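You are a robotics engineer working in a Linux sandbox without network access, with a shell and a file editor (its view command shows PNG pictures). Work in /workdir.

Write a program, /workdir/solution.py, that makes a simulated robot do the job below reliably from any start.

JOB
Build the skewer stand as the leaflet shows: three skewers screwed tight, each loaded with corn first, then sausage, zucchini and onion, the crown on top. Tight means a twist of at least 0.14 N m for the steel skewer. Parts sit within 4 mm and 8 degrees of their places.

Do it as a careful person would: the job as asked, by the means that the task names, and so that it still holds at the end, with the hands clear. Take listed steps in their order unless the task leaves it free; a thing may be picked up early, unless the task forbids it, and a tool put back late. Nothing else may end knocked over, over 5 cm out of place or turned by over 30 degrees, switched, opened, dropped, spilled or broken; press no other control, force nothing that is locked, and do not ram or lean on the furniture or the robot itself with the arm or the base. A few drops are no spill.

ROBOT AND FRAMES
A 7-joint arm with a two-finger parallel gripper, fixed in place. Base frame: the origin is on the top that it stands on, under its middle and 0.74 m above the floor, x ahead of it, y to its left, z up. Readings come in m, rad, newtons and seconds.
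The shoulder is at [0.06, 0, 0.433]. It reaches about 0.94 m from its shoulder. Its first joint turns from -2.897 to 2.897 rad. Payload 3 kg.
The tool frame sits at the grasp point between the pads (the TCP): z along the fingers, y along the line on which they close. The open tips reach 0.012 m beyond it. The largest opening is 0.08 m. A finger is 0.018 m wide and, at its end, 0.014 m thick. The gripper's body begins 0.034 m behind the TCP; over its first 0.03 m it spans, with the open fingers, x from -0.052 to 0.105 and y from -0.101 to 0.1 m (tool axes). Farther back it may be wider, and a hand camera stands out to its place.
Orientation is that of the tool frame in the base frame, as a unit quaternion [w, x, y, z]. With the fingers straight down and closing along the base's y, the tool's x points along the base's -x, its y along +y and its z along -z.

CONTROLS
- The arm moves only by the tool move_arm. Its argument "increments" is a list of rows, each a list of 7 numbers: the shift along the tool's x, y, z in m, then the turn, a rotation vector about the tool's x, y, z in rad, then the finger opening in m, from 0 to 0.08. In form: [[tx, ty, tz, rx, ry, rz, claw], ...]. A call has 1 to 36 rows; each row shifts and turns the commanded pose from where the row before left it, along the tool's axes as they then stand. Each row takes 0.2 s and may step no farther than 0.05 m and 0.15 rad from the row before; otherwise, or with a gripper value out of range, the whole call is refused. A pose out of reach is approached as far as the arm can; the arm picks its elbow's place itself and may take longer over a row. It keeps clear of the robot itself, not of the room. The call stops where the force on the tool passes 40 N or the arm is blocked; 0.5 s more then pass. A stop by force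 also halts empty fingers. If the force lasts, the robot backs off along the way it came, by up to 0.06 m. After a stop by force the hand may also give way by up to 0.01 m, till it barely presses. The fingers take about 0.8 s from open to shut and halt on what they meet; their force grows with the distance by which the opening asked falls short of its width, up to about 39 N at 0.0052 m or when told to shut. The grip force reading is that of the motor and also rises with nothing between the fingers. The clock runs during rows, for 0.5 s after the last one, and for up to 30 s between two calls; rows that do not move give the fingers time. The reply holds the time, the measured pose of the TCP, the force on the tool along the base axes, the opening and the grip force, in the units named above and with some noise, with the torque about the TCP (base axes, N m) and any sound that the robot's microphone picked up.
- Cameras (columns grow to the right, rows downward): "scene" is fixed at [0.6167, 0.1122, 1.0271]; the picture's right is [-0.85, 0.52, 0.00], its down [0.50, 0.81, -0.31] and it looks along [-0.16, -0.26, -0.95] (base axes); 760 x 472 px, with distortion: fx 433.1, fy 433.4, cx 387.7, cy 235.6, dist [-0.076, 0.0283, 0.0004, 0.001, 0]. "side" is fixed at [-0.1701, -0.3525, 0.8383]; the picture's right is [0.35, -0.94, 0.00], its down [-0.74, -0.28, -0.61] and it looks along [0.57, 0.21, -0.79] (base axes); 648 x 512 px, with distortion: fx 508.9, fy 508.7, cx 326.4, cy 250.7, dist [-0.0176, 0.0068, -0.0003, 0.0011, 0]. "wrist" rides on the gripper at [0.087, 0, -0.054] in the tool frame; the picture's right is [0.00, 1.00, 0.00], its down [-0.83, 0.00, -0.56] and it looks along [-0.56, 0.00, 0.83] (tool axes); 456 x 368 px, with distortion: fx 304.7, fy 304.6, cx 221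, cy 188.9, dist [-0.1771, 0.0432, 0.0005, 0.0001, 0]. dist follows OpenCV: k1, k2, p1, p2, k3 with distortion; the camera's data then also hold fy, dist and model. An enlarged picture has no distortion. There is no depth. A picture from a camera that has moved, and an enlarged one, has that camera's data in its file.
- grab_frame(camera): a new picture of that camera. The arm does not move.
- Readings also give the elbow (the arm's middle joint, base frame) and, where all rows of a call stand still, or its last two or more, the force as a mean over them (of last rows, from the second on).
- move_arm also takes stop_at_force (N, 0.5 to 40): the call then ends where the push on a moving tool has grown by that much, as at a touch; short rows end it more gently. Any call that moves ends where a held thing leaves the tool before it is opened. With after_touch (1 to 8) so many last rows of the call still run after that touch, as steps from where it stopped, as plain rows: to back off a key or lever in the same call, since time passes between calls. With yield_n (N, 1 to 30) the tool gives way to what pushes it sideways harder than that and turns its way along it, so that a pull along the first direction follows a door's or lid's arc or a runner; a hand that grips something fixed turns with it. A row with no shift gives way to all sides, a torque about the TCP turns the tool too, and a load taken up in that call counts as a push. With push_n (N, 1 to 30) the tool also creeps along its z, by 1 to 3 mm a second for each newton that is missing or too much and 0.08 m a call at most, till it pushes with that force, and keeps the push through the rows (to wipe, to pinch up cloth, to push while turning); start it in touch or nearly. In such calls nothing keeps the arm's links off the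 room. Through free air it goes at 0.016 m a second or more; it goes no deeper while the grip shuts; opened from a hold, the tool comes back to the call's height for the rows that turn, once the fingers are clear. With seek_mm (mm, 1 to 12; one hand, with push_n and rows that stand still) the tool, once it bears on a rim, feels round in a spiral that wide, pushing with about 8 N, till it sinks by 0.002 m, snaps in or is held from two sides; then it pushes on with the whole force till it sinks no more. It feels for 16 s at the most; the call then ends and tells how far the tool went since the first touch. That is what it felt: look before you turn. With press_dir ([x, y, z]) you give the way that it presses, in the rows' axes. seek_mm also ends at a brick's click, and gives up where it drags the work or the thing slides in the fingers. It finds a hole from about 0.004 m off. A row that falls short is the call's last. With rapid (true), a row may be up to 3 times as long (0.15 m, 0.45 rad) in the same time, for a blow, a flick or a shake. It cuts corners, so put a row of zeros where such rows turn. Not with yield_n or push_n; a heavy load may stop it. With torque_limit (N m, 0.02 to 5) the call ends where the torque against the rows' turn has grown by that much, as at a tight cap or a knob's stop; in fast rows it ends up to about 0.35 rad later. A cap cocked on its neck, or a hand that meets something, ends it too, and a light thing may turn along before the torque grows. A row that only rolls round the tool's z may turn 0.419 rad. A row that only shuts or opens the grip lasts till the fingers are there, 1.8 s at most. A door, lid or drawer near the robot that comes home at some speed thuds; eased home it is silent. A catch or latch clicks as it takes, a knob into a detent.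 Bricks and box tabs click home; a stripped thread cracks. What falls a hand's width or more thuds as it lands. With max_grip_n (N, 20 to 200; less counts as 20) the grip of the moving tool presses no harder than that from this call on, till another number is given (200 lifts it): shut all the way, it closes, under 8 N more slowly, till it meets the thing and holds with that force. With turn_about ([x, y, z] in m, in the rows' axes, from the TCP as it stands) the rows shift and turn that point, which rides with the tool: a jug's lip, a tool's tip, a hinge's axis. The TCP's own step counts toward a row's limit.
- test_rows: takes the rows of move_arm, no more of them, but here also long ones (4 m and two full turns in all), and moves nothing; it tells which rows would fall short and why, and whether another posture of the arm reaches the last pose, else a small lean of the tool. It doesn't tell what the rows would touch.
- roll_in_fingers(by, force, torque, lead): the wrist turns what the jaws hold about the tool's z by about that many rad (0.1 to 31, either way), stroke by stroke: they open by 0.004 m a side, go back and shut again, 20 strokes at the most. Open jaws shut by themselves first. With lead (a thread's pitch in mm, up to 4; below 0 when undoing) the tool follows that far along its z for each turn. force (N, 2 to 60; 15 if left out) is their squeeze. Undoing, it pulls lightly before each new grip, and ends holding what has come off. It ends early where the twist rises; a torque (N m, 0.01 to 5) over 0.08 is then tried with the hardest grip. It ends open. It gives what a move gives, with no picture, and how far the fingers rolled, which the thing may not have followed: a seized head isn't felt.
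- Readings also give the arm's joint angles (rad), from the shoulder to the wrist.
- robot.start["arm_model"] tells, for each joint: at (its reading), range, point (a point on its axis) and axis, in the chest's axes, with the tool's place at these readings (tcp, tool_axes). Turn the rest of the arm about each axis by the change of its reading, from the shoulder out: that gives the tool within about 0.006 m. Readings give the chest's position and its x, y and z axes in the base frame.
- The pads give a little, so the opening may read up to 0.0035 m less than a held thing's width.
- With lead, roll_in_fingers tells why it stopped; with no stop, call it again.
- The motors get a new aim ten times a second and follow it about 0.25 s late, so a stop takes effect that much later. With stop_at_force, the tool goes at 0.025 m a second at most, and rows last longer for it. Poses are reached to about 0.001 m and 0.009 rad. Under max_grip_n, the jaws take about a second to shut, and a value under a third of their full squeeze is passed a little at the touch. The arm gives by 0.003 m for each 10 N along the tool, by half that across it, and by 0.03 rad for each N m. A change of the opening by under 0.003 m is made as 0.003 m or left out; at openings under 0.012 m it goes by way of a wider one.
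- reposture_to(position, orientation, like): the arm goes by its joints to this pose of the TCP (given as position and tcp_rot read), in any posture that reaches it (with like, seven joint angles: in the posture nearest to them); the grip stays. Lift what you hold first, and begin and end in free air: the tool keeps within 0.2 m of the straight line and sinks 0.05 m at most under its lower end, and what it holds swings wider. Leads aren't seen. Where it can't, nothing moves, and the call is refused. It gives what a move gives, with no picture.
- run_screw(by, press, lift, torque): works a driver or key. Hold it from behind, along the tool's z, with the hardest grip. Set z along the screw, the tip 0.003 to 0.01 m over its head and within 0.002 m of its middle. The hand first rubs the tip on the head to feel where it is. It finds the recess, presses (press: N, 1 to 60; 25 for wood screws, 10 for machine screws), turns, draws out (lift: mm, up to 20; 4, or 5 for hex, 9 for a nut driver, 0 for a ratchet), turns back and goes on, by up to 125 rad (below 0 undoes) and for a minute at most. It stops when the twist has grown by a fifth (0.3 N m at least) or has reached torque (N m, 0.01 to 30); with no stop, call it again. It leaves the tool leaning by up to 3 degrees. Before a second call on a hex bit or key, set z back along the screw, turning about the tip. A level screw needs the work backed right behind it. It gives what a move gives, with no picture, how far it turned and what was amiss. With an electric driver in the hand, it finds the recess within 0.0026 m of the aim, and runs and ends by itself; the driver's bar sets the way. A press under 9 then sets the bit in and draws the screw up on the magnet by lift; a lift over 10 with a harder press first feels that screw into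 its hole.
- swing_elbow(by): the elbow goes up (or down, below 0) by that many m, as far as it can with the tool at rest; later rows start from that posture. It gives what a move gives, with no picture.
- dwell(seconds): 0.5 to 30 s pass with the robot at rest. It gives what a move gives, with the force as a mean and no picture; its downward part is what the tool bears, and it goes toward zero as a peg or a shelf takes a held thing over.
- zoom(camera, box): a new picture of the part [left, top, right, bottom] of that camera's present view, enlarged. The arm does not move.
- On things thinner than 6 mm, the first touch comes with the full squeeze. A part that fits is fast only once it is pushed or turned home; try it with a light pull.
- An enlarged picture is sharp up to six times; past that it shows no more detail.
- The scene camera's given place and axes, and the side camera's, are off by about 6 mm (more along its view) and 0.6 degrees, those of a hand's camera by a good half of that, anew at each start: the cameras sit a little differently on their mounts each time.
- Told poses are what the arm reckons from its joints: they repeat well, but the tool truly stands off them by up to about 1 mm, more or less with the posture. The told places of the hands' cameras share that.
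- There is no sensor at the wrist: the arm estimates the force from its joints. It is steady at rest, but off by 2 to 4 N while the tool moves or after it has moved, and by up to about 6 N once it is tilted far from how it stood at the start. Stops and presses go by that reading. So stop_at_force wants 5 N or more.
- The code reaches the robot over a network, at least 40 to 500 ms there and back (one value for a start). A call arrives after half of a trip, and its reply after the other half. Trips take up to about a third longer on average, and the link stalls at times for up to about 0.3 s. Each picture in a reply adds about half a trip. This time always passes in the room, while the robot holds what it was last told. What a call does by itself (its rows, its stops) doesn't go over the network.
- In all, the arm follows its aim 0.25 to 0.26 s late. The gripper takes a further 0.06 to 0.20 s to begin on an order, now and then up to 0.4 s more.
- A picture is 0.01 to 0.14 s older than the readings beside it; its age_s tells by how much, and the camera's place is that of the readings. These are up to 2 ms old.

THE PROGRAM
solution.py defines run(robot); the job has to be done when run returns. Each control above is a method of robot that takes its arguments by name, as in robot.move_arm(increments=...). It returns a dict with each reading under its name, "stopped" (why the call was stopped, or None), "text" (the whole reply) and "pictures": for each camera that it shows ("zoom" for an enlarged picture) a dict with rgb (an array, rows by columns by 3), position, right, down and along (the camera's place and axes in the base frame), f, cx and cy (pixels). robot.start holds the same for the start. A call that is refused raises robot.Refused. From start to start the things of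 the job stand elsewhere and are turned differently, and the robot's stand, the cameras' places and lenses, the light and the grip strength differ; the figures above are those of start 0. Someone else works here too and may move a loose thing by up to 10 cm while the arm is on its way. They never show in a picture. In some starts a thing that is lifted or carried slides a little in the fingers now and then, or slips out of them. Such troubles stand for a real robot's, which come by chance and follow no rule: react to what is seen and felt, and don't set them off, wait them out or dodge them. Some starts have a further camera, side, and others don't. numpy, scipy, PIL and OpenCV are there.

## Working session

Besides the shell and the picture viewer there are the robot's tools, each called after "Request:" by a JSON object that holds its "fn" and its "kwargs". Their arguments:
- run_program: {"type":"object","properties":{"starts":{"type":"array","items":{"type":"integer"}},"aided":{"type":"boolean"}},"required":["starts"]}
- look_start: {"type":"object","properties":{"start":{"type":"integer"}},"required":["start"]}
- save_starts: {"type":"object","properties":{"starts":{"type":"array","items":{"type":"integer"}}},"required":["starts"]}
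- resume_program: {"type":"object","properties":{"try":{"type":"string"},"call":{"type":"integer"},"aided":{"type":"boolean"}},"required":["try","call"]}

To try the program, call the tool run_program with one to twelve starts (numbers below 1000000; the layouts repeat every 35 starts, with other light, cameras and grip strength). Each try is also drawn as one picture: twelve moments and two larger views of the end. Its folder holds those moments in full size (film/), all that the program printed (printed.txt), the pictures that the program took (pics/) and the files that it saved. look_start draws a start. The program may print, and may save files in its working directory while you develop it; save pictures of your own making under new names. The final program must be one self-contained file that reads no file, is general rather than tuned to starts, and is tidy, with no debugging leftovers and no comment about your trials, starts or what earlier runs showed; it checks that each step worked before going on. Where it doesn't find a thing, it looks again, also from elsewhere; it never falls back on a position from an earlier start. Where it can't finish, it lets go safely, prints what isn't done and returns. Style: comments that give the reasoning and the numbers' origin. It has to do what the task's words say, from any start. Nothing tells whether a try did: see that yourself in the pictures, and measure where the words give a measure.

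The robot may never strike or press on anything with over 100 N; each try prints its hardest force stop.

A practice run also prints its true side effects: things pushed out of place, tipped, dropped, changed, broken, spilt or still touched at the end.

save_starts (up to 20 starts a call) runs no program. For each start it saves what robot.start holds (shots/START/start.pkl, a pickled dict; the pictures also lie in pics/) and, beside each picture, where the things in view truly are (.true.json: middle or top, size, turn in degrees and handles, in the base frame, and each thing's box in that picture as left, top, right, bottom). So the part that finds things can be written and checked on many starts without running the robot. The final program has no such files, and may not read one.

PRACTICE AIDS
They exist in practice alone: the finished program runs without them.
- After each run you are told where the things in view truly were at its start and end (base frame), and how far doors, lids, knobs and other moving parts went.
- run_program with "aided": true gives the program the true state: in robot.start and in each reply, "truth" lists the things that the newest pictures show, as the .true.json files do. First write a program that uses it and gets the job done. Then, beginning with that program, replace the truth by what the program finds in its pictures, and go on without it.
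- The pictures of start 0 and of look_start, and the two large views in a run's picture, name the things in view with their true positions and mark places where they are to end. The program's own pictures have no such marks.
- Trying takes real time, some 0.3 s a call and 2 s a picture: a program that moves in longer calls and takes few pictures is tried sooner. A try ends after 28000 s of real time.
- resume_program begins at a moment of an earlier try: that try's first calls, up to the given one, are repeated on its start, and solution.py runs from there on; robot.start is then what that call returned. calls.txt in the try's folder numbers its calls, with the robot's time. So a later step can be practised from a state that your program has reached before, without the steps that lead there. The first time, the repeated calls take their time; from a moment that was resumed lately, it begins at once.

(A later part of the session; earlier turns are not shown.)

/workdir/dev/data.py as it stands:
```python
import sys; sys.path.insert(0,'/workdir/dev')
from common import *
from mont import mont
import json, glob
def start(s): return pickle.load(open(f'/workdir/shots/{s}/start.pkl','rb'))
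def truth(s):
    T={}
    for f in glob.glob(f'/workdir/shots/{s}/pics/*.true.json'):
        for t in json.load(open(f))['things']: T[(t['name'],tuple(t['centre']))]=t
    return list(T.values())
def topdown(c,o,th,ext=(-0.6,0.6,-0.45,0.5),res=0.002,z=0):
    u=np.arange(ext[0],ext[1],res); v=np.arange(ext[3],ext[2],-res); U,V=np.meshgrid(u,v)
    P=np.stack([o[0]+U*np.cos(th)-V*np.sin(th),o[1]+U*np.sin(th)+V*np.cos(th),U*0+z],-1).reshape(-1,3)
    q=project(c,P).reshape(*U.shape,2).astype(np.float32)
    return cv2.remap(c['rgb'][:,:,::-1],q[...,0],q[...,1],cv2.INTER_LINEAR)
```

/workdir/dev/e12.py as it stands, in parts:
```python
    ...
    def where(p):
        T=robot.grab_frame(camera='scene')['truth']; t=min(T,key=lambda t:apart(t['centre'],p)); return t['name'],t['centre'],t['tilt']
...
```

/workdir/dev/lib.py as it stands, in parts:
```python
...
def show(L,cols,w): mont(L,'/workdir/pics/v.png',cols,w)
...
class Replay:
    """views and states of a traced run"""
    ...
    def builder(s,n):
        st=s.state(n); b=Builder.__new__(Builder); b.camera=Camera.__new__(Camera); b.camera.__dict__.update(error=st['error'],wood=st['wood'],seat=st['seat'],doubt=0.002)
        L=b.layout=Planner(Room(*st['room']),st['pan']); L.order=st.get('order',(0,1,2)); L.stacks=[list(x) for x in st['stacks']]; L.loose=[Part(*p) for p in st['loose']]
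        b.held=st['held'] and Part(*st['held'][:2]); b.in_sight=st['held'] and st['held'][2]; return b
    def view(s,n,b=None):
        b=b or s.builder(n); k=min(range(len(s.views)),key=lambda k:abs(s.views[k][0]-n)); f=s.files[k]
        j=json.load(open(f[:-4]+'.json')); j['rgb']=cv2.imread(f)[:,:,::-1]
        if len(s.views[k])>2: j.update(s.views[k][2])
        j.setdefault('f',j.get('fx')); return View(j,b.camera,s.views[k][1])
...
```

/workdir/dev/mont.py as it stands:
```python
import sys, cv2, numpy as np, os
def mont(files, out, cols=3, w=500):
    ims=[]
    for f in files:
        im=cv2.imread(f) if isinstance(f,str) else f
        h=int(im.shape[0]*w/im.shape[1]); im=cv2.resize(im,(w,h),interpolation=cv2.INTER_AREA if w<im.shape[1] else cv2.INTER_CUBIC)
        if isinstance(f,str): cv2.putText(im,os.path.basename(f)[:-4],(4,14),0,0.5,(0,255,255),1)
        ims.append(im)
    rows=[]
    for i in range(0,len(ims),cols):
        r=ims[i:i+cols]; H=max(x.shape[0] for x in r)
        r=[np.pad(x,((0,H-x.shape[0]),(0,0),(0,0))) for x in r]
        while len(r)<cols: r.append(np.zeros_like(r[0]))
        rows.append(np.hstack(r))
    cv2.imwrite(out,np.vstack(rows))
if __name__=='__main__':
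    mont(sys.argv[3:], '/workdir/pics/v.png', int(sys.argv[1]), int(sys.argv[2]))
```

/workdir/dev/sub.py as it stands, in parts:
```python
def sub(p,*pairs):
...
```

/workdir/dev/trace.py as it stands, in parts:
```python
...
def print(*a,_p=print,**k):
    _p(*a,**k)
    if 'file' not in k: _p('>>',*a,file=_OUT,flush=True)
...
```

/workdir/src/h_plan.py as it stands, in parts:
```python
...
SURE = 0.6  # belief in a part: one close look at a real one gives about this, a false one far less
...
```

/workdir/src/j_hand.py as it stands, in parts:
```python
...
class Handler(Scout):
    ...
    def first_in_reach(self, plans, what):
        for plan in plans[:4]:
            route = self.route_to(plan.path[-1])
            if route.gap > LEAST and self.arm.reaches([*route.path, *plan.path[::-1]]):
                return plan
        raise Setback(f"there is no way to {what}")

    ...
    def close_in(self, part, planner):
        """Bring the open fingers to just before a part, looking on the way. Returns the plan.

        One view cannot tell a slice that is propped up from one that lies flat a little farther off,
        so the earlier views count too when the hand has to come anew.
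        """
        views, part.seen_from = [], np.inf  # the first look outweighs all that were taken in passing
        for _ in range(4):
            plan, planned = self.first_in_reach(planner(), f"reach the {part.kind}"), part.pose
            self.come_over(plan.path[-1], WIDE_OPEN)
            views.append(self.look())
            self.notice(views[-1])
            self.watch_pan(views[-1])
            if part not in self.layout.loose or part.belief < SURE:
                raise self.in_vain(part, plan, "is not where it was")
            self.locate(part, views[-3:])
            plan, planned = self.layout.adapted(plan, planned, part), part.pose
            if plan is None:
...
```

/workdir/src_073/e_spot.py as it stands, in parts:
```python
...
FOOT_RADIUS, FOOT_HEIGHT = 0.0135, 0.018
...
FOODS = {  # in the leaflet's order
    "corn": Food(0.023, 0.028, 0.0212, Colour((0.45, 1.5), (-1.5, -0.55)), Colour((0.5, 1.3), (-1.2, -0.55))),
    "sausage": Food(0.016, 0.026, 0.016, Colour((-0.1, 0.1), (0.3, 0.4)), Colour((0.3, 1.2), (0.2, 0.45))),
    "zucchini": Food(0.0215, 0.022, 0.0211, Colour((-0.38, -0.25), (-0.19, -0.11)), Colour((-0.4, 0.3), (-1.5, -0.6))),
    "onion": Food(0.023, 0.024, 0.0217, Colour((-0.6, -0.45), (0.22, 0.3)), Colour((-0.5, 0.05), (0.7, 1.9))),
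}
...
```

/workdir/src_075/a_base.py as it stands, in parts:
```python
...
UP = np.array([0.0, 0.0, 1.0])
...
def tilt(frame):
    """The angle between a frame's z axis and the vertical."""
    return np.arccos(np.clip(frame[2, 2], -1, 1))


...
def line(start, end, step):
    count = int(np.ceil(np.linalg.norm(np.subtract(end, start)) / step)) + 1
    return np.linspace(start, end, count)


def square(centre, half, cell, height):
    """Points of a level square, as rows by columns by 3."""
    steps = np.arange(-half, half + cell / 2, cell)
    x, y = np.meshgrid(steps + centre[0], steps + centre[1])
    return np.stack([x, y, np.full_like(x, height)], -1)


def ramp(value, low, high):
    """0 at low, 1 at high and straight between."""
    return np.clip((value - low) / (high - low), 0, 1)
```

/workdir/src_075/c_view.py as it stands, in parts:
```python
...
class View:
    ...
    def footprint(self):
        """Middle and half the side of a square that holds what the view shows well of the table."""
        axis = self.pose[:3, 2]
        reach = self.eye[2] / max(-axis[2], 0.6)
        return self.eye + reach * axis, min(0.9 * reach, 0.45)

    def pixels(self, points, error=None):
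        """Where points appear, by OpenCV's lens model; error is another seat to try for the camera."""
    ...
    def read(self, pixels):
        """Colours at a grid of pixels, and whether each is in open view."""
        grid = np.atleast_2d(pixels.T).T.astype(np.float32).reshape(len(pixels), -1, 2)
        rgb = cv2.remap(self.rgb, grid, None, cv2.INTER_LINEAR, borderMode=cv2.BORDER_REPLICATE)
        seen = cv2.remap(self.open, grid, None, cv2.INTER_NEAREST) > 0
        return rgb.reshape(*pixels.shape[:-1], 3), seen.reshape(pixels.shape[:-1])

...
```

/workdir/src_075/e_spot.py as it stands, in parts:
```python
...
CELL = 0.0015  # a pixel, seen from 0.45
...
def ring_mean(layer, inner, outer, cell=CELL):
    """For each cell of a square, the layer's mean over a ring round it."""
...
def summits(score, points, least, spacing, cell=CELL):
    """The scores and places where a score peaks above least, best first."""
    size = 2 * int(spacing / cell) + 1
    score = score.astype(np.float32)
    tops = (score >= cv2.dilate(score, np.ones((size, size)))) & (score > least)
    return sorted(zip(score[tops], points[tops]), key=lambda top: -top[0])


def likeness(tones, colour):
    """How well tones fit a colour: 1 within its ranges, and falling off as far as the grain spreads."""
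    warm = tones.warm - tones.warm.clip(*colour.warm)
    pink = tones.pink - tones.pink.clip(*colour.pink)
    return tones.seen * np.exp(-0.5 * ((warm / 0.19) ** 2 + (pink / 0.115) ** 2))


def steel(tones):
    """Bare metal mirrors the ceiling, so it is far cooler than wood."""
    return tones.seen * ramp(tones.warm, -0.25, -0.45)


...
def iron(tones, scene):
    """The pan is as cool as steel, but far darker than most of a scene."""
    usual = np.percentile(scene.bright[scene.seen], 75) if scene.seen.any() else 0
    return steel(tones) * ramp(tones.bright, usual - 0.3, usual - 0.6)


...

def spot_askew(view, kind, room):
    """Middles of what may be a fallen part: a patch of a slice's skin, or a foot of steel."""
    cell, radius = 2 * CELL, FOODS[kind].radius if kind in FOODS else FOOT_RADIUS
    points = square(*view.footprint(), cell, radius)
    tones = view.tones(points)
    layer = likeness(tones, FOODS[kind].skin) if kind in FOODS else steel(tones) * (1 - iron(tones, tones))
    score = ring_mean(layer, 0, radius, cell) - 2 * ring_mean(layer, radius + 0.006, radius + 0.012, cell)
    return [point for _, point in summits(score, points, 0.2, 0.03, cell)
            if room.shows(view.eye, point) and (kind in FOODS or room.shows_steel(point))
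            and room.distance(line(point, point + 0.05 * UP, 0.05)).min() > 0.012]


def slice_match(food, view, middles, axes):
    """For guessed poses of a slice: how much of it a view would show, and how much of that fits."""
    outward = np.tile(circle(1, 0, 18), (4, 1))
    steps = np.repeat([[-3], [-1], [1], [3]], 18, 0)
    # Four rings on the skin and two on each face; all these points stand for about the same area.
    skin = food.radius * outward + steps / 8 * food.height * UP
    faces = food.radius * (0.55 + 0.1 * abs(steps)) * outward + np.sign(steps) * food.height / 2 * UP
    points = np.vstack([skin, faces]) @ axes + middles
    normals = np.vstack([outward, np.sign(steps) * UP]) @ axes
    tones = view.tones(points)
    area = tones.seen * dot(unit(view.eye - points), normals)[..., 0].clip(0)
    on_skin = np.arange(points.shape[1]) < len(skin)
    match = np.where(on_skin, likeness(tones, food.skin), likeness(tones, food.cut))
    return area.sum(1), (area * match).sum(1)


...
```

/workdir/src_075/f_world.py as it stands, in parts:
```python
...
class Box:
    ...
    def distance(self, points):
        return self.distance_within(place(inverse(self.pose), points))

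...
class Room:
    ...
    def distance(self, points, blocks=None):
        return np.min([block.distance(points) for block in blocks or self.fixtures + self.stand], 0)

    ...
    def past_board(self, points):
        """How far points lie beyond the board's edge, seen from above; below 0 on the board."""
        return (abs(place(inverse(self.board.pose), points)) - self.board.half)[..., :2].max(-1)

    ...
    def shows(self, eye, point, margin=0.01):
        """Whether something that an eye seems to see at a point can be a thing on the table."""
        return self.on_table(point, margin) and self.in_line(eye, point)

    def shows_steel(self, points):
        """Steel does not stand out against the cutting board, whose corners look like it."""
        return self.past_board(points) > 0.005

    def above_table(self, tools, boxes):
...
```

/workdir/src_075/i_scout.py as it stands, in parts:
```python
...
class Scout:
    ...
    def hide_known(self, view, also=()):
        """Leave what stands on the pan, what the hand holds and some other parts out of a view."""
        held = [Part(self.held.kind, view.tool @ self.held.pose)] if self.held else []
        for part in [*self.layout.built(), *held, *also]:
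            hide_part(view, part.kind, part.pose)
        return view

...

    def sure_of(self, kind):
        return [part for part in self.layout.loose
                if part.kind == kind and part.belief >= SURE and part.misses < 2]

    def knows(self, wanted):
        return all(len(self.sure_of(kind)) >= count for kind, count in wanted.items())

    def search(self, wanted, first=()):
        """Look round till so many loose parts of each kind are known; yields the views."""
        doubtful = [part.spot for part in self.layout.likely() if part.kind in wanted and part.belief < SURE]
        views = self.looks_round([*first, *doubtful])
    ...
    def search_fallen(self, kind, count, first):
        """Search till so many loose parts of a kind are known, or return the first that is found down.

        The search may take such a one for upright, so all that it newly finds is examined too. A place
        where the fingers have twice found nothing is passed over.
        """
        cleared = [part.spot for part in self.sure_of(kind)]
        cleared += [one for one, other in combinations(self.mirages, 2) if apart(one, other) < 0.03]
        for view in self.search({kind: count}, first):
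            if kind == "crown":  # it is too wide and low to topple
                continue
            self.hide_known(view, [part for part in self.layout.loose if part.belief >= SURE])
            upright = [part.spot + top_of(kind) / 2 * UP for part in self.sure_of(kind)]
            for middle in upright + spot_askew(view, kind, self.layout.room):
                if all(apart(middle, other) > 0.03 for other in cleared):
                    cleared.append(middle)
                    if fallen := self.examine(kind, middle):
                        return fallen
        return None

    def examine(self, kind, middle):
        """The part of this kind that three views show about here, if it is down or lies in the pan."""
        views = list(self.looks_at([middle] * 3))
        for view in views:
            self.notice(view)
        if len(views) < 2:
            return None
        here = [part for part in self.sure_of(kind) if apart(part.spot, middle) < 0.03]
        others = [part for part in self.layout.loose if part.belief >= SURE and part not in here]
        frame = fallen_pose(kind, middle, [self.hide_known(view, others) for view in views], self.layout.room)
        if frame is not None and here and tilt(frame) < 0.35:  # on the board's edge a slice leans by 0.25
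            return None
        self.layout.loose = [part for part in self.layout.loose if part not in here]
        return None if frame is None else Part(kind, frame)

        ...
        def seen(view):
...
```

```bash
cd /workdir && cat dev/t157.py dev/e41.py dev/lib.py dev/trace.py; ls runs 2>/dev/null | tail -3; ls
```

```text
from lib import *
R=Replay('077_start163'); c=np.array([0.568,-0.124,0.014]); ims=[]
n0=[k[0] for k in R.calls if k[9] and 'left the tool' in k[9]][-1]; print(n0,[k[3] for k in R.calls if k[0]==n0])
print([t for t in R.calls[-1][10] or [] if 'steel' in t['name']] if R.calls[-1][10] else None)
for n,op,*_ in R.views:
    if n<=n0 or n>n0+110: continue
    b=R.builder(n); v=R.view(n,b)
    if not v.tones(c[None]).seen[0]: continue
    A=spot_askew(v,'skewer',b.layout.room); print(n,'d %.2f'%np.linalg.norm(v.eye-c),[a.round(3).tolist() for a in A])
    if len(ims)<8: ims.append(crop(v,c,0.26,np.array(A) if A else None,n=400))
print(b.layout.room.past_board(c)); show(ims,4,400)
# practice rig: each part of the kinds in DROP is let go once somewhere on its way
DROP=('skewer',); _dropped=set(); _lower=Handler.lower_onto
def _drop_first(self,plan,deep):
    key=(self.held.kind,self.layout.missing(self.held.kind))
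    if self.held.kind in DROP and key not in _dropped:
        _dropped.add(key); rng=np.random.default_rng(int(abs(self.layout.pan[0,3])*1e6)+len(_dropped))
        path=self.layout.route(self.arm.tool,plan.path[-1],0.01,self.held).path
        steps=[s for a,b in zip([self.arm.tool,*path],path) for s in straight(a,b)]
        high=[k for k,s in enumerate(steps) if s[2,3]>0.25] or [len(steps)-1]; k=int(rng.choice(high))
        self.arm.opening=0.08; self.arm.send(self.arm.rows(steps[:k+3],None,[0.0]*k+[0.08]*3))
        raise Setback('dropped on purpose at %d of %d'%(k,len(steps)))
    return _lower(self,plan,deep)
Handler.lower_onto=_drop_first
def _run(robot):
    b=Builder(robot)
    for name,step in b.steps().items():
        if 'tighten' in name or name.startswith('put'): continue
        if not b.persist(name,step,b.recover): print('FAILED',name); break
    else: print('done')
TRIES=4
import sys, glob, pickle, json
sys.path.insert(0,'/workdir/dev')
exec(''.join(open(f).read() for f in sorted(glob.glob('/workdir/src/[a-y]_*.py'))))
_ri=Room.__init__
def _rinit(s,corner,leaflet,board): _ri(s,corner,leaflet,board); s.frames=(leaflet,board)
Room.__init__=_rinit
from mont import mont
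from data import truth
np.set_printoptions(precision=4,suppress=True,linewidth=200)
def surveys(only=None):
    out={}
    for f in sorted(glob.glob('/workdir/runs/01[34]_start*/log.pkl')):
        s=int(f.split('start')[1].split('/')[0])
        if only and s not in only: continue
        log,st=pickle.load(open(f,'rb')); cam=Camera(st)
        out[s]=[View(c,cam,0.08) for l,c,t in log]
    return out
def bgr(v,s=1,gam=0.8):
    return cv2.resize((255*(v.rgb[:,:,::-1]/255.)**gam).astype(np.uint8),None,fx=s,fy=s,interpolation=cv2.INTER_CUBIC)
def dots(im,q,s=1,col=(0,0,255),r=0):
    for p in q: cv2.circle(im,tuple(np.round((p+0.5)*s-0.5).astype(int)),r,col,-1)
def show(L,cols,w): mont(L,'/workdir/pics/v.png',cols,w)
KIND={'corn wheel':'corn','sausage slice':'sausage','zucchini slice':'zucchini','onion slice':'onion','steel skewer':'skewer','skewer crown':'crown','skewer pan':'pan'}
def true_pose(t,room=None):
    k=KIND[t['name']]; c=np.array(t['centre']); yaw=np.radians(t['yaw'])
    if k=='pan': return pose(c*[1,1,0],(yaw-np.pi/2)*UP)@pose((-0.0117,0,0))
    if k=='crown': return pose(c-0.017*UP,(yaw+np.pi/2)*UP)@pose((-0.0105,0,0))
    P=pose(c)
    if t['tilt']>3 and room is not None and k in FOODS:
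        l=place(inverse(room.frames[1]),c); d=np.r_[l[:2]-BOARD[0,:2],BOARD[1,:2]-l[:2]]; i=d.argmin()
        out=room.corner[:3,:3]@[[-1,0,0],[0,-1,0],[1,0,0],[0,1,0]][i]
        P=pose(c,np.cross(UP,out)*np.radians(t['tilt']))
    return P@pose(-(FOODS[k].height if k in FOODS else SKEWER_LENGTH)/2*UP)
def true_layout(s):
    room=Room(*pickle.load(open('/workdir/dev/rooms.pkl','rb'))[s]); T=[t for t in truth(s) if t['name'] in KIND]
    lay=Planner(room,[true_pose(t) for t in T if t['name']=='skewer pan'][0])
    lay.loose=[Part(KIND[t['name']],true_pose(t,room)) for t in T if t['name']!='skewer pan']
    return lay
def load(run):
    d=glob.glob(f'/workdir/runs/{run}')[0]; log,st=pickle.load(open(d+'/log.pkl','rb')); cam=Camera(st)
    files=[f for f in sorted(glob.glob(d+'/pics/*_wrist.png'),key=lambda f:int(f.split('/')[-1].split('_')[0])) if '/000_' not in f]
    assert len(files)>=len(log),(len(files),len(log))
    for e,f in zip(log,files):
        e['file']=f; e['view']=View(dict(e['pic'],rgb=cv2.imread(f)[:,:,::-1]),cam,e['opening'])
    return log,st,cam
def offsets(shape,frame,v,reach=0.002):
    """rows: body xyz, along xyz, outward offset (m), clear, for the points in view"""
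    E=shape(place(inverse(frame),v.eye)); tagged=[]
    p=Probe(v,shape,frame,reach); o,c=p.peaks()
    return np.c_[E[p.use,:6],o,c]
def calibrated(run,s):
    log,st,cam=load(run); lay=true_layout(s); cam.wood=wood_colour([e['view'] for e in log[:7]])
    V=[e['view'] for e in log if e['tag'].startswith('pan')]
    f=fit(pan_shape,lay.pan,V,(0.003,0.003,0,0,0,0.03),0.012,seat_doubt=(0.003,0.003,0.007,0.006,0.006,0.006))
    f=fit(pan_shape,f.pose,V,(0.001,0.001,0,0,0,0.01),0.003,seat_doubt=(0.002,0.002,0.002,0.004,0.004,0.004))
    cam.doubt=0.002
    for e in log: e['view']=View(dict(e['pic'],rgb=cv2.imread(e['file'])[:,:,::-1]),cam,e['opening'])
    return log,cam,f.pose
def crop(v,P,size,pts=None,n=380,gam=0.7):
    q=v.pixels(P); h=size*v.focal[0]/np.linalg.norm(P-v.eye)/2; k=2*h/n
    M=np.array([[k,0,q[0]-h],[0,k,q[1]-h]]); im=cv2.warpAffine(bgr(v,1,gam),M,(n,n),flags=cv2.INTER_CUBIC|cv2.WARP_INVERSE_MAP)
    if pts is not None:
        for p in (v.pixels(pts)-q+h)/k: cv2.circle(im,tuple(np.round(p).astype(int).clip(-999,999)),1,(0,0,255),-1)
    return im
def drawn(v,shape,frame,size,z=0.012,**k): return crop(v,place(frame,(0,0,z)),size,place(frame,shape(place(inverse(frame),v.eye))[:,:3]),**k)
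def quick(s):
    """the calibrated views of run 016, from the stored calibration"""
    log,st,cam=load(f'016_start{s}'); cam.error,cam.wood,pan=pickle.load(open('/workdir/dev/cal.pkl','rb'))[s]; cam.doubt=0.002
    for e in log: e['view']=View(dict(e['pic'],rgb=cv2.imread(e['file'])[:,:,::-1]),cam,e['opening'])
    return log,cam,pan
class Replay:
    """views and states of a traced run"""
    def __init__(s,run):
        s.dir=glob.glob(f'/workdir/runs/{run}')[0]; d=pickle.load(open(s.dir+'/states.pkl','rb')); s.states,s.views=d[:2]; s.calls=d[2] if len(d)>2 else None
        s.files=[f for f in sorted(glob.glob(s.dir+'/pics/*_wrist.png'),key=lambda f:int(f.split('/')[-1].split('_')[0])) if '/000_' not in f]
    def state(s,n):
        ks=sorted(s.states); return s.states[max([k for k in ks if k<=n] or ks[:1])]
    def builder(s,n):
        st=s.state(n); b=Builder.__new__(Builder); b.camera=Camera.__new__(Camera); b.camera.__dict__.update(error=st['error'],wood=st['wood'],seat=st['seat'],doubt=0.002)
        L=b.layout=Planner(Room(*st['room']),st['pan']); L.order=st.get('order',(0,1,2)); L.stacks=[list(x) for x in st['stacks']]; L.loose=[Part(*p) for p in st['loose']]
        b.held=st['held'] and Part(*st['held'][:2]); b.in_sight=st['held'] and st['held'][2]; return b
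    def view(s,n,b=None):
        b=b or s.builder(n); k=min(range(len(s.views)),key=lambda k:abs(s.views[k][0]-n)); f=s.files[k]
        j=json.load(open(f[:-4]+'.json')); j['rgb']=cv2.imread(f)[:,:,::-1]
        if len(s.views[k])>2: j.update(s.views[k][2])
        j.setdefault('f',j.get('fx')); return View(j,b.camera,s.views[k][1])
def masked(v): im=bgr(v); im[v.open==0]=im[v.open==0]//2+np.uint8([60,0,0]); return im
def true_at(R,n,room):
    """true parts at call n of an aided run (the newest truth that lists them)"""
    T=next((c[10] for c in R.calls if c[0]>=n and c[10]),None)
    return [Part(KIND[t['name']],true_pose(t,room)) for t in T or [] if t['name'] in KIND and t['name']!='skewer pan']
def fk(s,q):
    """joint points and axes in the base frame"""
    m=pickle.load(open(f'/workdir/shots/{s}/start.pkl','rb'))['arm_model']; T=pose((0,0,0.433)); pts=[];axs=[]
    for k in range(7):
        p,a=np.array(m['point'][k]),unit(np.array(m['axis'][k])); pts.append(place(T,p)); axs.append(T[:3,:3]@a)
        T=T@pose(p,a*(q[k]-m['at'][k]))@pose(-p)
    return np.array(pts),np.array(axs),T@pose(m['tcp'],np.transpose(m['tool_axes']))
def tool_of(c): w,x,y,z=c[4]; return pose(c[3],Rotation.from_quat([x,y,z,w]).as_matrix())
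# dev only: prints what the job does, and the truth beside it when aided
import time as _time, traceback as _tb, pickle
np.set_printoptions(precision=4,suppress=True,linewidth=200)
_KIND={'corn wheel':'corn','sausage slice':'sausage','zucchini slice':'zucchini','onion slice':'onion','steel skewer':'skewer','skewer crown':'crown','skewer pan':'pan'}
class _Spy:
    def __init__(s,r): s.r=r; s.start=r.start; s.Refused=r.Refused; s.n=0; s.t=0; s.truth=r.start.get('truth')
    def __getattr__(s,name):
        f=getattr(s.r,name)
        def g(**k):
            s.n+=1
            try: o=f(**k)
            except s.Refused as e:
                _FULL.append((name,k,str(e))); raise
            s.t=o.get('time',s.t); _FULL.append((name,k,_lean(o)))
            if o.get('truth'): s.truth=o['truth']
            _CALLS.append((s.n,s.t,name,*[o.get(k) for k in ('position','tcp_rot','joint angles','wrist_force','wrist_torque','opening','stopped','truth')]))
            heard=[l for l in o['text'].split('\n') if l.startswith('heard')]
            if o.get('stopped') or heard: _say(s,'  !',(o.get('stopped') or '').split(';')[0].replace('the force on the tool changed by as much as was asked','touch')[:150],*heard,'z',o['position'][2],'F',o['wrist_force'])
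            return o
        return g
_OUT=open('trace.txt','w'); _CALLS=[]; _FULL=[]
def _lean(o): return {k:({c:{a:b for a,b in p.items() if a!='rgb'} for c,p in v.items()} if k=='pictures' else v) for k,v in o.items() if k!='truth'}
def _say(r,*a): print('%d/%.0f'%(r.n,r.t),*a,file=_OUT,flush=True)
def print(*a,_p=print,**k):
    _p(*a,**k)
    if 'file' not in k: _p('>>',*a,file=_OUT,flush=True)
def _near(r,kind,p):
    c=[t for t in (r.truth or []) if _KIND.get(t['name'])==kind]
    if not c: return ''
    t=min(c,key=lambda t:np.linalg.norm(np.array(t['centre'])-p)); return 'true-est %s tilt %s'%(((np.array(t['centre'])-p)*1e3).round(1),t['tilt'])
def _mid(kind,P): return place(P,(0.0105,0,0.017) if kind=='crown' else (0,0,(FOODS[kind].height if kind in FOODS else 0.156)/2))
def _wrap(cls,name,after,before=None):
    f=getattr(cls,name)
    def g(self,*a,**k):
        if before: before(self,*a,**k)
        o=f(self,*a,**k)
        if after: after(self,o,*a,**k)
        return o
    setattr(cls,name,g)
_VIEWS=[]
_ri=Room.__init__
def _rinit(s,corner,leaflet,board): _ri(s,corner,leaflet,board); s.frames=(leaflet,board)
Room.__init__=_rinit
def _looked(s,v): (_VIEWS.append((s.robot.n,v.opening,dict(position=v.told[:3,3],right=v.told[:3,0],down=v.told[:3,1],along=v.told[:3,2]))),_keep(s))
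_wrap(Scout,'look',_looked)
def _state(s):
    L=s.layout
    return dict(error=s.camera.error,wood=s.camera.wood,seat=s.camera.seat,room=(L.room.corner,*L.room.frames),pan=L.pan,order=L.order,stacks=[list(x) for x in L.stacks],loose=[(p.kind,p.pose,p.belief) for p in L.loose],held=s.held and (s.held.kind,s.held.pose,s.in_sight))
_STATES={}
def _keep(s):
    if s.layout: _STATES[s.robot.n]=_state(s)
def _surveyed(s,o):
    _say(s.robot,'surveyed; seat',(s.camera.error[:3,3]*1e3).round(1),'pan',s.layout.pan[:2,3],_near(s.robot,'pan',place(s.layout.pan,(0.0117,0,0.013))),{k:[round(float(p.belief),1) for p in s.layout.loose if p.kind==k] for k in NEEDED})
_wrap(Scout,'survey',_surveyed)
_wrap(Scout,'locate',lambda s,o,part,views:(len(views)>1 or not o) and _say(s.robot,'  locate',len(views),part.kind,o,part.spot.round(3),'tilt %.0f'%np.degrees(tilt(part.pose)),_near(s.robot,part.kind,_mid(part.kind,part.pose))))
_wrap(Handler,'close_in',lambda s,p,part,*a:_say(s.robot,'  plan gap %.0f lean %.2f r %.2f twist %.0f q3 %.2f'%(p.gap*1e3,np.pi-tilt(p.path[0]),apart(part.spot,SHOULDER),np.degrees(polar(p.path[0])[3]),s.arm.reading['joint angles'][2])))
def _cg(s,view):
    _keep(s); P=view.tool@s.held.pose; now=s.measure_held(view,s.in_sight,0.002); d=inverse(s.in_sight)@now.pose
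    _say(s.robot,'  held o',s.arm.reading['opening'],'ref-est',((s.in_sight-s.held.pose)[:3,3]*1e3).round(1),'now-ref',((now.pose-s.in_sight)[:3,3]*1e3).round(1),'%.1f deg s%.2f'%(np.degrees(np.linalg.norm(rotation_vector(d))),now.support),_near(s.robot,s.held.kind,_mid(s.held.kind,P)))
_wrap(Handler,'check_grip',None,_cg)
_wrap(Scout,'locate_pan',lambda s,o,v:apart(s._pan[:3,3],s.layout.pan[:3,3])>0.0006 and _say(s.robot,'  pan moved',((s.layout.pan-s._pan)[:2,3]*1e3).round(1),'%.2f deg'%np.degrees(rotation_vector(s.layout.pan@inverse(s._pan))[2])),lambda s,v:setattr(s,'_pan',s.layout.pan))
_wrap(Scout,'follow_pan',lambda s,o,**k:_say(s.robot,'  follow_pan',((s.layout.pan-s._pan0)[:2,3]*1e3).round(1),'%.2f deg'%np.degrees(rotation_vector(s.layout.pan@inverse(s._pan0))[2]),_near(s.robot,'pan',place(s.layout.pan,(0.0117,0,0.013)))),lambda s,**k:setattr(s,'_pan0',s.layout.pan))
def _st(a,o,point,target): a._aim=(point,target); a._off=(place(a.tool,point)-target)[:2]
_wrap(Arm,'steer',_st)
_wrap(Arm,'sink',lambda a,o,*x,**k:k and hasattr(a,'_off') and _say(a.robot,'  sink off',(a._off*1e3).round(1),'->',((place(a.tool,a._aim[0])-a._aim[1])[:2]*1e3).round(1),'z %.4f'%place(a.tool,a._aim[0])[2]))
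_wrap(Arm,'swing_to',None,lambda a,g:a.robot.n>40 and _say(a.robot,'  reposture from',np.round(a.reading['joint angles'],2)))
for _n in ('screw_on','tighten','load','set_down'):
    _wrap(Builder,_n,None,lambda s,*a,_n=_n:(_keep(s),_say(s.robot,_n.upper(),*a)))
def _tr(s,index,*a): _say(s.robot,'  skewer',[(t['centre'][2],t['yaw'],t['tilt']) for t in (s.robot.truth or []) if t['name']=='steel skewer' and apart(t['centre'],s.layout.stud(index)[:3,3])<0.02])
_wrap(Builder,'screw_on',lambda s,o,i:_tr(s,i)); _wrap(Builder,'tighten',lambda s,o,i:(_tr(s,i),))
_wrap(Builder,'wrench',lambda s,o,*a:_say(s.robot,'  twist %.2f'%o,_CALLS[-4][8]))
_wrap(Scout,'in_place',lambda s,o,part:_say(s.robot,'  in_place',o,'looks',sum(v[0]>s._n0 for v in _VIEWS),_near(s.robot,part.kind,_mid(part.kind,part.pose))),lambda s,p:setattr(s,'_n0',s.robot.n))
def _sw(a):
    out=unit(Posture(a.tool[None]).wrist[0]-SHOULDER); left,e=unit(np.cross(UP,out)),a.reading['elbow']-SHOULDER
    return np.arctan2(e@left,e@np.cross(out,left))
_wrap(Arm,'lift_elbow',lambda a,o:abs(a._s[0])>0.2 and _say(a.robot,'  elbow %.2f -> %.2f q3 %.2f'%(a._s[0],_sw(a),a.reading['joint angles'][2]),((a.tool-a._s[1])[:3,3]*1e3).round(1)),lambda a:setattr(a,'_s',(_sw(a),a.tool)))
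_wrap(Planner,'best_pull',lambda s,o,part,like:print('pull',part.kind,o))
_wrap(Planner,'plan_draw',lambda s,o,like:o and print('draw',o[0].work,o[0].gap))
_run=run
def run(robot):
    spy=_Spy(robot); t0=_time.time()
    try: _run(spy)
    except Exception: print(_tb.format_exc())
    finally:
        _say(spy,'END real %.0f cpu %.0f'%(_time.time()-t0,_time.process_time())); pickle.dump((_STATES,_VIEWS,_CALLS),open('states.pkl','wb')); pickle.dump((_lean(robot.start),_FULL),open('full.pkl','wb'))
_wrap(Scout,'examine',lambda s,o,kind,m:_say(s.robot,'  examine',kind,m.round(3),o and (o.spot.round(3),'tilt %.0f'%np.degrees(tilt(o.pose)),_near(s.robot,kind,_mid(kind,o.pose)))))
_FALLEN=[]
def _fell(s,f): _FALLEN.append((_state(s),f.kind,f.pose)); pickle.dump(_FALLEN,open('fallen.pkl','wb'))
_wrap(Handler,'stand_up',None,_fell)
_wrap(Handler,'reach_down',lambda s,p,plans,what:'fallen' in what and _say(s.robot,'  pick up gap %.0f lean %.2f later %.2f'%(p.gap*1e3,np.pi-tilt(p.path[0]),np.pi-tilt(p.work))))
_wrap(Handler,'threaded',lambda s,o,*a:o and print('threaded itself'))
_wrap(Planner,'plan_pinch',lambda s,o,part,like:_say(s.robot,'  pinch plans',len(best_first(o)),'r %.3f'%apart(part.spot,s.pan[:3,3]),'tilt %.0f'%np.degrees(tilt(part.pose))) if hasattr(s,'robot') else print('pinch plans',len(best_first(o)),'r %.3f z %.3f'%(apart(_mid(part.kind,part.pose),s.pan[:3,3]),_mid(part.kind,part.pose)[2]),'tilt %.0f'%np.degrees(tilt(part.pose))))
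077_start190
077_start191
077_start192
dev
new_073
pics
runs
shots
solution.py
src
src_022
src_027
src_035
src_046
src_058
src_059
src_064x
src_069
src_071
src_073
src_074
src_075
src_old073
start0
trace.txt
```

```bash
cd /workdir && rm -rf src_077 && cp -r src src_077 && cat > /tmp/ed1.py <<'EOF'
import sys; sys.path.insert(0,'dev')
from sub import sub
sub('src/j_hand.py',
'''            plan, planned = self.first_in_reach(planner(), f"reach the {part.kind}"), part.pose
''','''            plans = planner()
            part.misses += not plans
            plan, planned = self.first_in_reach(plans, f"reach the {part.kind}"), part.pose
''')
sub('src/i_scout.py',
'''    def sure_of(self, kind):
        return [part for part in self.layout.loose
                if part.kind == kind and part.belief >= SURE and part.misses < 2]

    def knows(self, wanted):
        return all(len(self.sure_of(kind)) >= count for kind, count in wanted.items())
''','''    def sure_of(self, kind):
        return [part for part in self.layout.loose if part.kind == kind and part.belief >= SURE]

    def ready(self, kind):
        """The sure parts of a kind, but for those that the hand has twice come for in vain."""
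        return [part for part in self.sure_of(kind) if part.misses < 2]

    def knows(self, wanted):
        return all(len(self.ready(kind)) >= count for kind, count in wanted.items())
''',
'''        cleared = [part.spot for part in self.sure_of(kind)]
''','''        cleared = [part.spot for part in self.ready(kind)]
''',
'''        """The part of this kind that three views show about here, if it is down or lies in the pan."""
''','''        """The part of this kind that three views show about here, unless it stands ready to be taken."""
''',
'''        if frame is not None and here and tilt(frame) < 0.35:  # on the board's edge a slice leans by 0.25
            return None
''','''        upright = frame is not None and tilt(frame) < 0.35  # on the board's edge a slice leans by 0.25
        if upright and set(here) & set(self.ready(kind)):
            return None
''')
EOF
python3 /tmp/ed1.py && grep -n "sure_of\|ready(" src/*.py && cd dev && python3 t157.py
```

```text
src/i_scout.py:192:        ring = any(apart(top, crown.spot) < STUD_CIRCLE + 0.008 for crown in self.sure_of("crown"))
src/i_scout.py:228:    def sure_of(self, kind):
src/i_scout.py:231:    def ready(self, kind):
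src/i_scout.py:233:        return [part for part in self.sure_of(kind) if part.misses < 2]
src/i_scout.py:236:        return all(len(self.ready(kind)) >= count for kind, count in wanted.items())
src/i_scout.py:252:        cleared = [part.spot for part in self.ready(kind)]
src/i_scout.py:258:            upright = [part.spot + top_of(kind) / 2 * UP for part in self.sure_of(kind)]
src/i_scout.py:273:        here = [part for part in self.sure_of(kind) if apart(part.spot, middle) < 0.03]
src/i_scout.py:277:        if upright and set(here) & set(self.ready(kind)):
334 [[0.4659, -0.1953, 0.3319]]
[{'name': 'steel skewer', 'centre': [0.568, -0.124, 0.014], 'size': [0.028, 0.028, 0.156], 'yaw': 115.0, 'tilt': 98, 'foot_top_z': [-0.017, 0.045]}, {'name': 'steel skewer', 'centre': [0.237, -0.289, 0.092], 'size': [0.028, 0.028, 0.156], 'yaw': -106.0, 'tilt': 0, 'foot_top_z': [0.014, 0.17]}]
337 d 0.34 [[0.255, -0.361, 0.014], [0.225, -0.295, 0.014], [0.354, -0.121, 0.014], [0.426, -0.088, 0.014]]
339 d 0.31 [[0.569, -0.538, 0.014], [0.428, -0.088, 0.014]]
343 d 0.36 [[0.342, -0.121, 0.014], [0.423, -0.085, 0.014]]
353 d 0.36 [[0.225, -0.299, 0.014], [0.258, -0.368, 0.014], [0.354, -0.122, 0.014], [0.429, -0.092, 0.014]]
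364 d 0.36 [[0.227, -0.296, 0.014], [0.356, -0.122, 0.014], [0.428, -0.089, 0.014]]
366 d 0.35 [[0.423, -0.081, 0.014]]
370 d 0.31 [[0.349, -0.124, 0.014], [0.424, -0.091, 0.014]]
400 d 0.31 [[0.569, -0.539, 0.014], [0.428, -0.089, 0.014]]
404 d 0.36 [[0.341, -0.122, 0.014], [0.422, -0.089, 0.014]]
421 d 0.34 [[0.351, -0.118, 0.014], [0.426, -0.085, 0.014]]
425 d 0.31 [[0.351, -0.124, 0.014], [0.423, -0.091, 0.014]]
443 d 0.50 [[0.24, -0.285, 0.014], [0.27, -0.354, 0.014], [0.111, -0.228, 0.014], [0.285, -0.174, 0.014], [0.621, -0.408, 0.014], [0.36, -0.342, 0.014]]
0.01851434747919839
```

View /workdir/pics/v.png

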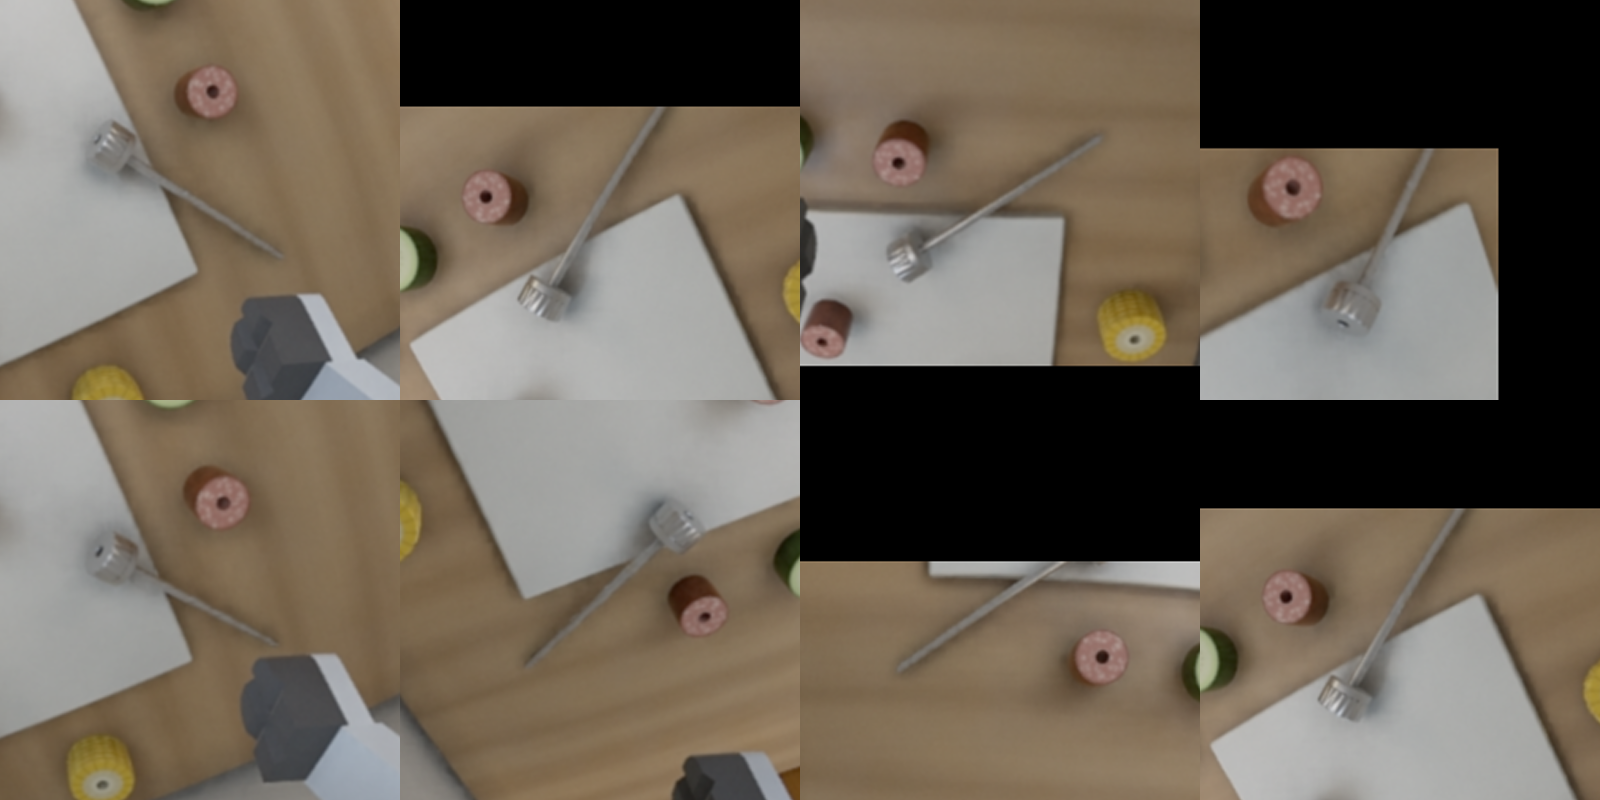

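```bash
cd /workdir && cat > /tmp/ed2.py <<'EOF'
import sys; sys.path.insert(0,'dev')
from sub import sub
sub('src/e_spot.py',
('''def spot_askew(view, kind, room):''','''def slice_match('''),
'''def lone_steel(tones, on_board):
    """Steel that is not the pan's. The board is as cool, so there it must differ from that in brightness."""
    board = on_board & (steel(tones) > 0.5)
    differs = ramp(abs(tones.bright - np.median(tones.bright[board])), 0.06, 0.2) if board.any() else 0
    return steel(tones) * (1 - iron(tones, tones)) * np.where(on_board, differs, 1)


def spot_askew(view, kind, room):
    """Middles of what may be a fallen part: a patch of a slice's skin, or a foot of steel."""
    cell, radius = 2 * CELL, FOODS[kind].radius if kind in FOODS else FOOT_RADIUS
    points = square(*view.footprint(), cell, radius)
    tones = view.tones(points)
    layer = likeness(tones, FOODS[kind].skin) if kind in FOODS else lone_steel(tones, room.near_board(points))
    score = ring_mean(layer, 0, radius, cell) - 2 * ring_mean(layer, radius + 0.006, radius + 0.012, cell)
    return [point for _, point in summits(score, points, 0.2, 0.03, cell)
            if room.shows(view.eye, point) and room.distance(line(point, point + 0.05 * UP, 0.05)).min() > 0.012]


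''')
sub('src/f_world.py',
'''    def shows_steel(self, points):
        """Steel does not stand out against the cutting board, whose corners look like it."""
        return self.past_board(points) > 0.005
''','''    def near_board(self, points):
        """Whether points may be seen against the cutting board, which has the colour of steel."""
        return self.past_board(points) < 0.005

    def shows_steel(self, points):
        return self.past_board(points) > 0.005
''')
EOF
cat dev/sub.py; python3 /tmp/ed2.py; grep -n "def spot_askew" -B8 -A16 src/e_spot.py; cd dev; python3 t157.py
```

```text
def sub(p,*pairs):
    p='/workdir/'+p; s=open(p).read()
    for a,b in zip(pairs[::2],pairs[1::2]):
        if isinstance(a,tuple):
            i=s.index(a[0]); j=s.index(a[1],i) if a[1] else len(s); s=s[:i]+b+s[j:]
        else:
            assert a in s,(p,a); s=s.replace(a,b)
    open(p,'w').write(s)
122-
123-def lone_steel(tones, on_board):
124-    """Steel that is not the pan's. The board is as cool, so there it must differ from that in brightness."""
125-    board = on_board & (steel(tones) > 0.5)
126-    differs = ramp(abs(tones.bright - np.median(tones.bright[board])), 0.06, 0.2) if board.any() else 0
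127-    return steel(tones) * (1 - iron(tones, tones)) * np.where(on_board, differs, 1)
128-
129-
130:def spot_askew(view, kind, room):
131-    """Middles of what may be a fallen part: a patch of a slice's skin, or a foot of steel."""
132-    cell, radius = 2 * CELL, FOODS[kind].radius if kind in FOODS else FOOT_RADIUS
133-    points = square(*view.footprint(), cell, radius)
134-    tones = view.tones(points)
135-    layer = likeness(tones, FOODS[kind].skin) if kind in FOODS else lone_steel(tones, room.near_board(points))
136-    score = ring_mean(layer, 0, radius, cell) - 2 * ring_mean(layer, radius + 0.006, radius + 0.012, cell)
137-    return [point for _, point in summits(score, points, 0.2, 0.03, cell)
138-            if room.shows(view.eye, point) and room.distance(line(point, point + 0.05 * UP, 0.05)).min() > 0.012]
139-
140-
141-def slice_match(food, view, middles, axes):
142-    """For guessed poses of a slice: how much of it a view would show, and how much of that fits."""
143-    outward = np.tile(circle(1, 0, 18), (4, 1))
144-    steps = np.repeat([[-3], [-1], [1], [3]], 18, 0)
145-    # Four rings on the skin and two on each face; all these points stand for about the same area.
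146-    skin = food.radius * outward + steps / 8 * food.height * UP
334 [[0.4659, -0.1953, 0.3319]]
[{'name': 'steel skewer', 'centre': [0.568, -0.124, 0.014], 'size': [0.028, 0.028, 0.156], 'yaw': 115.0, 'tilt': 98, 'foot_top_z': [-0.017, 0.045]}, {'name': 'steel skewer', 'centre': [0.237, -0.289, 0.092], 'size': [0.028, 0.028, 0.156], 'yaw': -106.0, 'tilt': 0, 'foot_top_z': [0.014, 0.17]}]
337 d 0.34 [[0.255, -0.361, 0.014], [0.225, -0.295, 0.014], [0.594, -0.367, 0.014], [0.477, -0.37, 0.014], [0.354, -0.121, 0.014], [0.594, -0.289, 0.014], [0.516, -0.169, 0.014], [0.426, -0.088, 0.014], [0.465, -0.409, 0.014], [0.471, -0.223, 0.014]]
339 d 0.31 [[0.569, -0.538, 0.014], [0.599, -0.292, 0.014], [0.47, -0.22, 0.014], [0.452, -0.409, 0.014], [0.476, -0.373, 0.014], [0.428, -0.088, 0.014], [0.545, -0.148, 0.014], [0.596, -0.364, 0.014]]
343 d 0.36 [[0.342, -0.121, 0.014], [0.423, -0.085, 0.014], [0.465, -0.217, 0.014]]
353 d 0.36 [[0.225, -0.299, 0.014], [0.258, -0.368, 0.014], [0.468, -0.218, 0.014], [0.354, -0.122, 0.014], [0.534, -0.392, 0.014], [0.561, -0.29, 0.014], [0.429, -0.092, 0.014], [0.522, -0.173, 0.014]]
364 d 0.36 [[0.227, -0.296, 0.014], [0.47, -0.218, 0.014], [0.593, -0.371, 0.014], [0.593, -0.287, 0.014], [0.356, -0.122, 0.014], [0.452, -0.362, 0.014], [0.428, -0.089, 0.014], [0.521, -0.173, 0.014]]
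366 d 0.35 [[0.597, -0.291, 0.014], [0.471, -0.222, 0.014], [0.423, -0.081, 0.014], [0.507, -0.156, 0.014], [0.609, -0.336, 0.014], [0.546, -0.147, 0.014]]
370 d 0.31 [[0.349, -0.124, 0.014], [0.424, -0.091, 0.014], [0.415, -0.148, 0.014], [0.514, -0.142, 0.014]]
400 d 0.31 [[0.569, -0.539, 0.014], [0.599, -0.293, 0.014], [0.473, -0.221, 0.014], [0.458, -0.41, 0.014], [0.545, -0.149, 0.014], [0.479, -0.371, 0.014], [0.428, -0.089, 0.014], [0.602, -0.344, 0.014]]
404 d 0.36 [[0.341, -0.122, 0.014], [0.422, -0.089, 0.014], [0.467, -0.218, 0.014]]
421 d 0.34 [[0.597, -0.292, 0.014], [0.471, -0.22, 0.014], [0.351, -0.118, 0.014], [0.426, -0.085, 0.014], [0.507, -0.16, 0.014], [0.534, -0.379, 0.014], [0.549, -0.148, 0.014]]
425 d 0.31 [[0.351, -0.124, 0.014], [0.423, -0.091, 0.014], [0.417, -0.148, 0.014], [0.561, -0.136, 0.014]]
443 d 0.50 [[0.24, -0.285, 0.014], [0.27, -0.354, 0.014], [0.54, -0.147, 0.014], [0.111, -0.228, 0.014], [0.285, -0.174, 0.014], [0.501, -0.165, 0.014], [0.462, -0.249, 0.014], [0.471, -0.417, 0.014], [0.435, -0.36, 0.014], [0.486, -0.372, 0.014], [0.561, -0.393, 0.014], [0.36, -0.342, 0.014]]
0.01851434747919839
```

```bash
cd /workdir/dev && cat > t158.py <<'EOF'
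from lib import *
R=Replay('077_start163'); c=np.array([0.531,-0.178,0.02]); ims=[]
for n in (337,339,343,353,366,425):
    b=R.builder(n); v=R.view(n,b); room=b.layout.room
    b.hide_known(v,[p for p in b.layout.loose if p.belief>=SURE])
    P=square((0.52,-0.27),0.18,0.003,0.014); t=v.tones(P); on=room.near_board(P)
    rgb=v.read(v.pixels(P))[0][:,:,::-1]*t.seen[...,None]
    rough=ring_mean(abs(t.bright-ring_mean(t.bright,0,0.006,0.003)),0,0.006,0.003)
    g=lambda a:cv2.cvtColor((255*np.clip(a,0,1)).astype(np.uint8),cv2.COLOR_GRAY2BGR)
    ims+=[rgb.astype(np.uint8),g(lone_steel(t,on)),g(rough*10*steel(t))]
    print(n,[a.round(3).tolist() for a in spot_askew(v,'skewer',room)])
ims=[cv2.resize(i,(260,260),interpolation=cv2.INTER_NEAREST) for i in ims]
show(ims,6,260)
EOF
python3 t158.py
```

```text
337 [[0.594, -0.364, 0.014], [0.474, -0.367, 0.014], [0.465, -0.409, 0.014], [0.597, -0.289, 0.014], [0.516, -0.169, 0.014], [0.471, -0.226, 0.014]]
339 [[0.47, -0.367, 0.014], [0.458, -0.412, 0.014], [0.596, -0.361, 0.014], [0.599, -0.289, 0.014], [0.47, -0.22, 0.014], [0.545, -0.148, 0.014], [0.53, -0.418, 0.014]]
343 [[0.468, -0.217, 0.014]]
353 [[0.468, -0.218, 0.014], [0.537, -0.38, 0.014], [0.561, -0.29, 0.014], [0.522, -0.173, 0.014]]
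366 [[0.597, -0.291, 0.014], [0.471, -0.222, 0.014], [0.507, -0.156, 0.014], [0.546, -0.147, 0.014], [0.414, -0.249, 0.014], [0.609, -0.336, 0.014]]
425 [[0.417, -0.148, 0.014], [0.561, -0.136, 0.014]]
```

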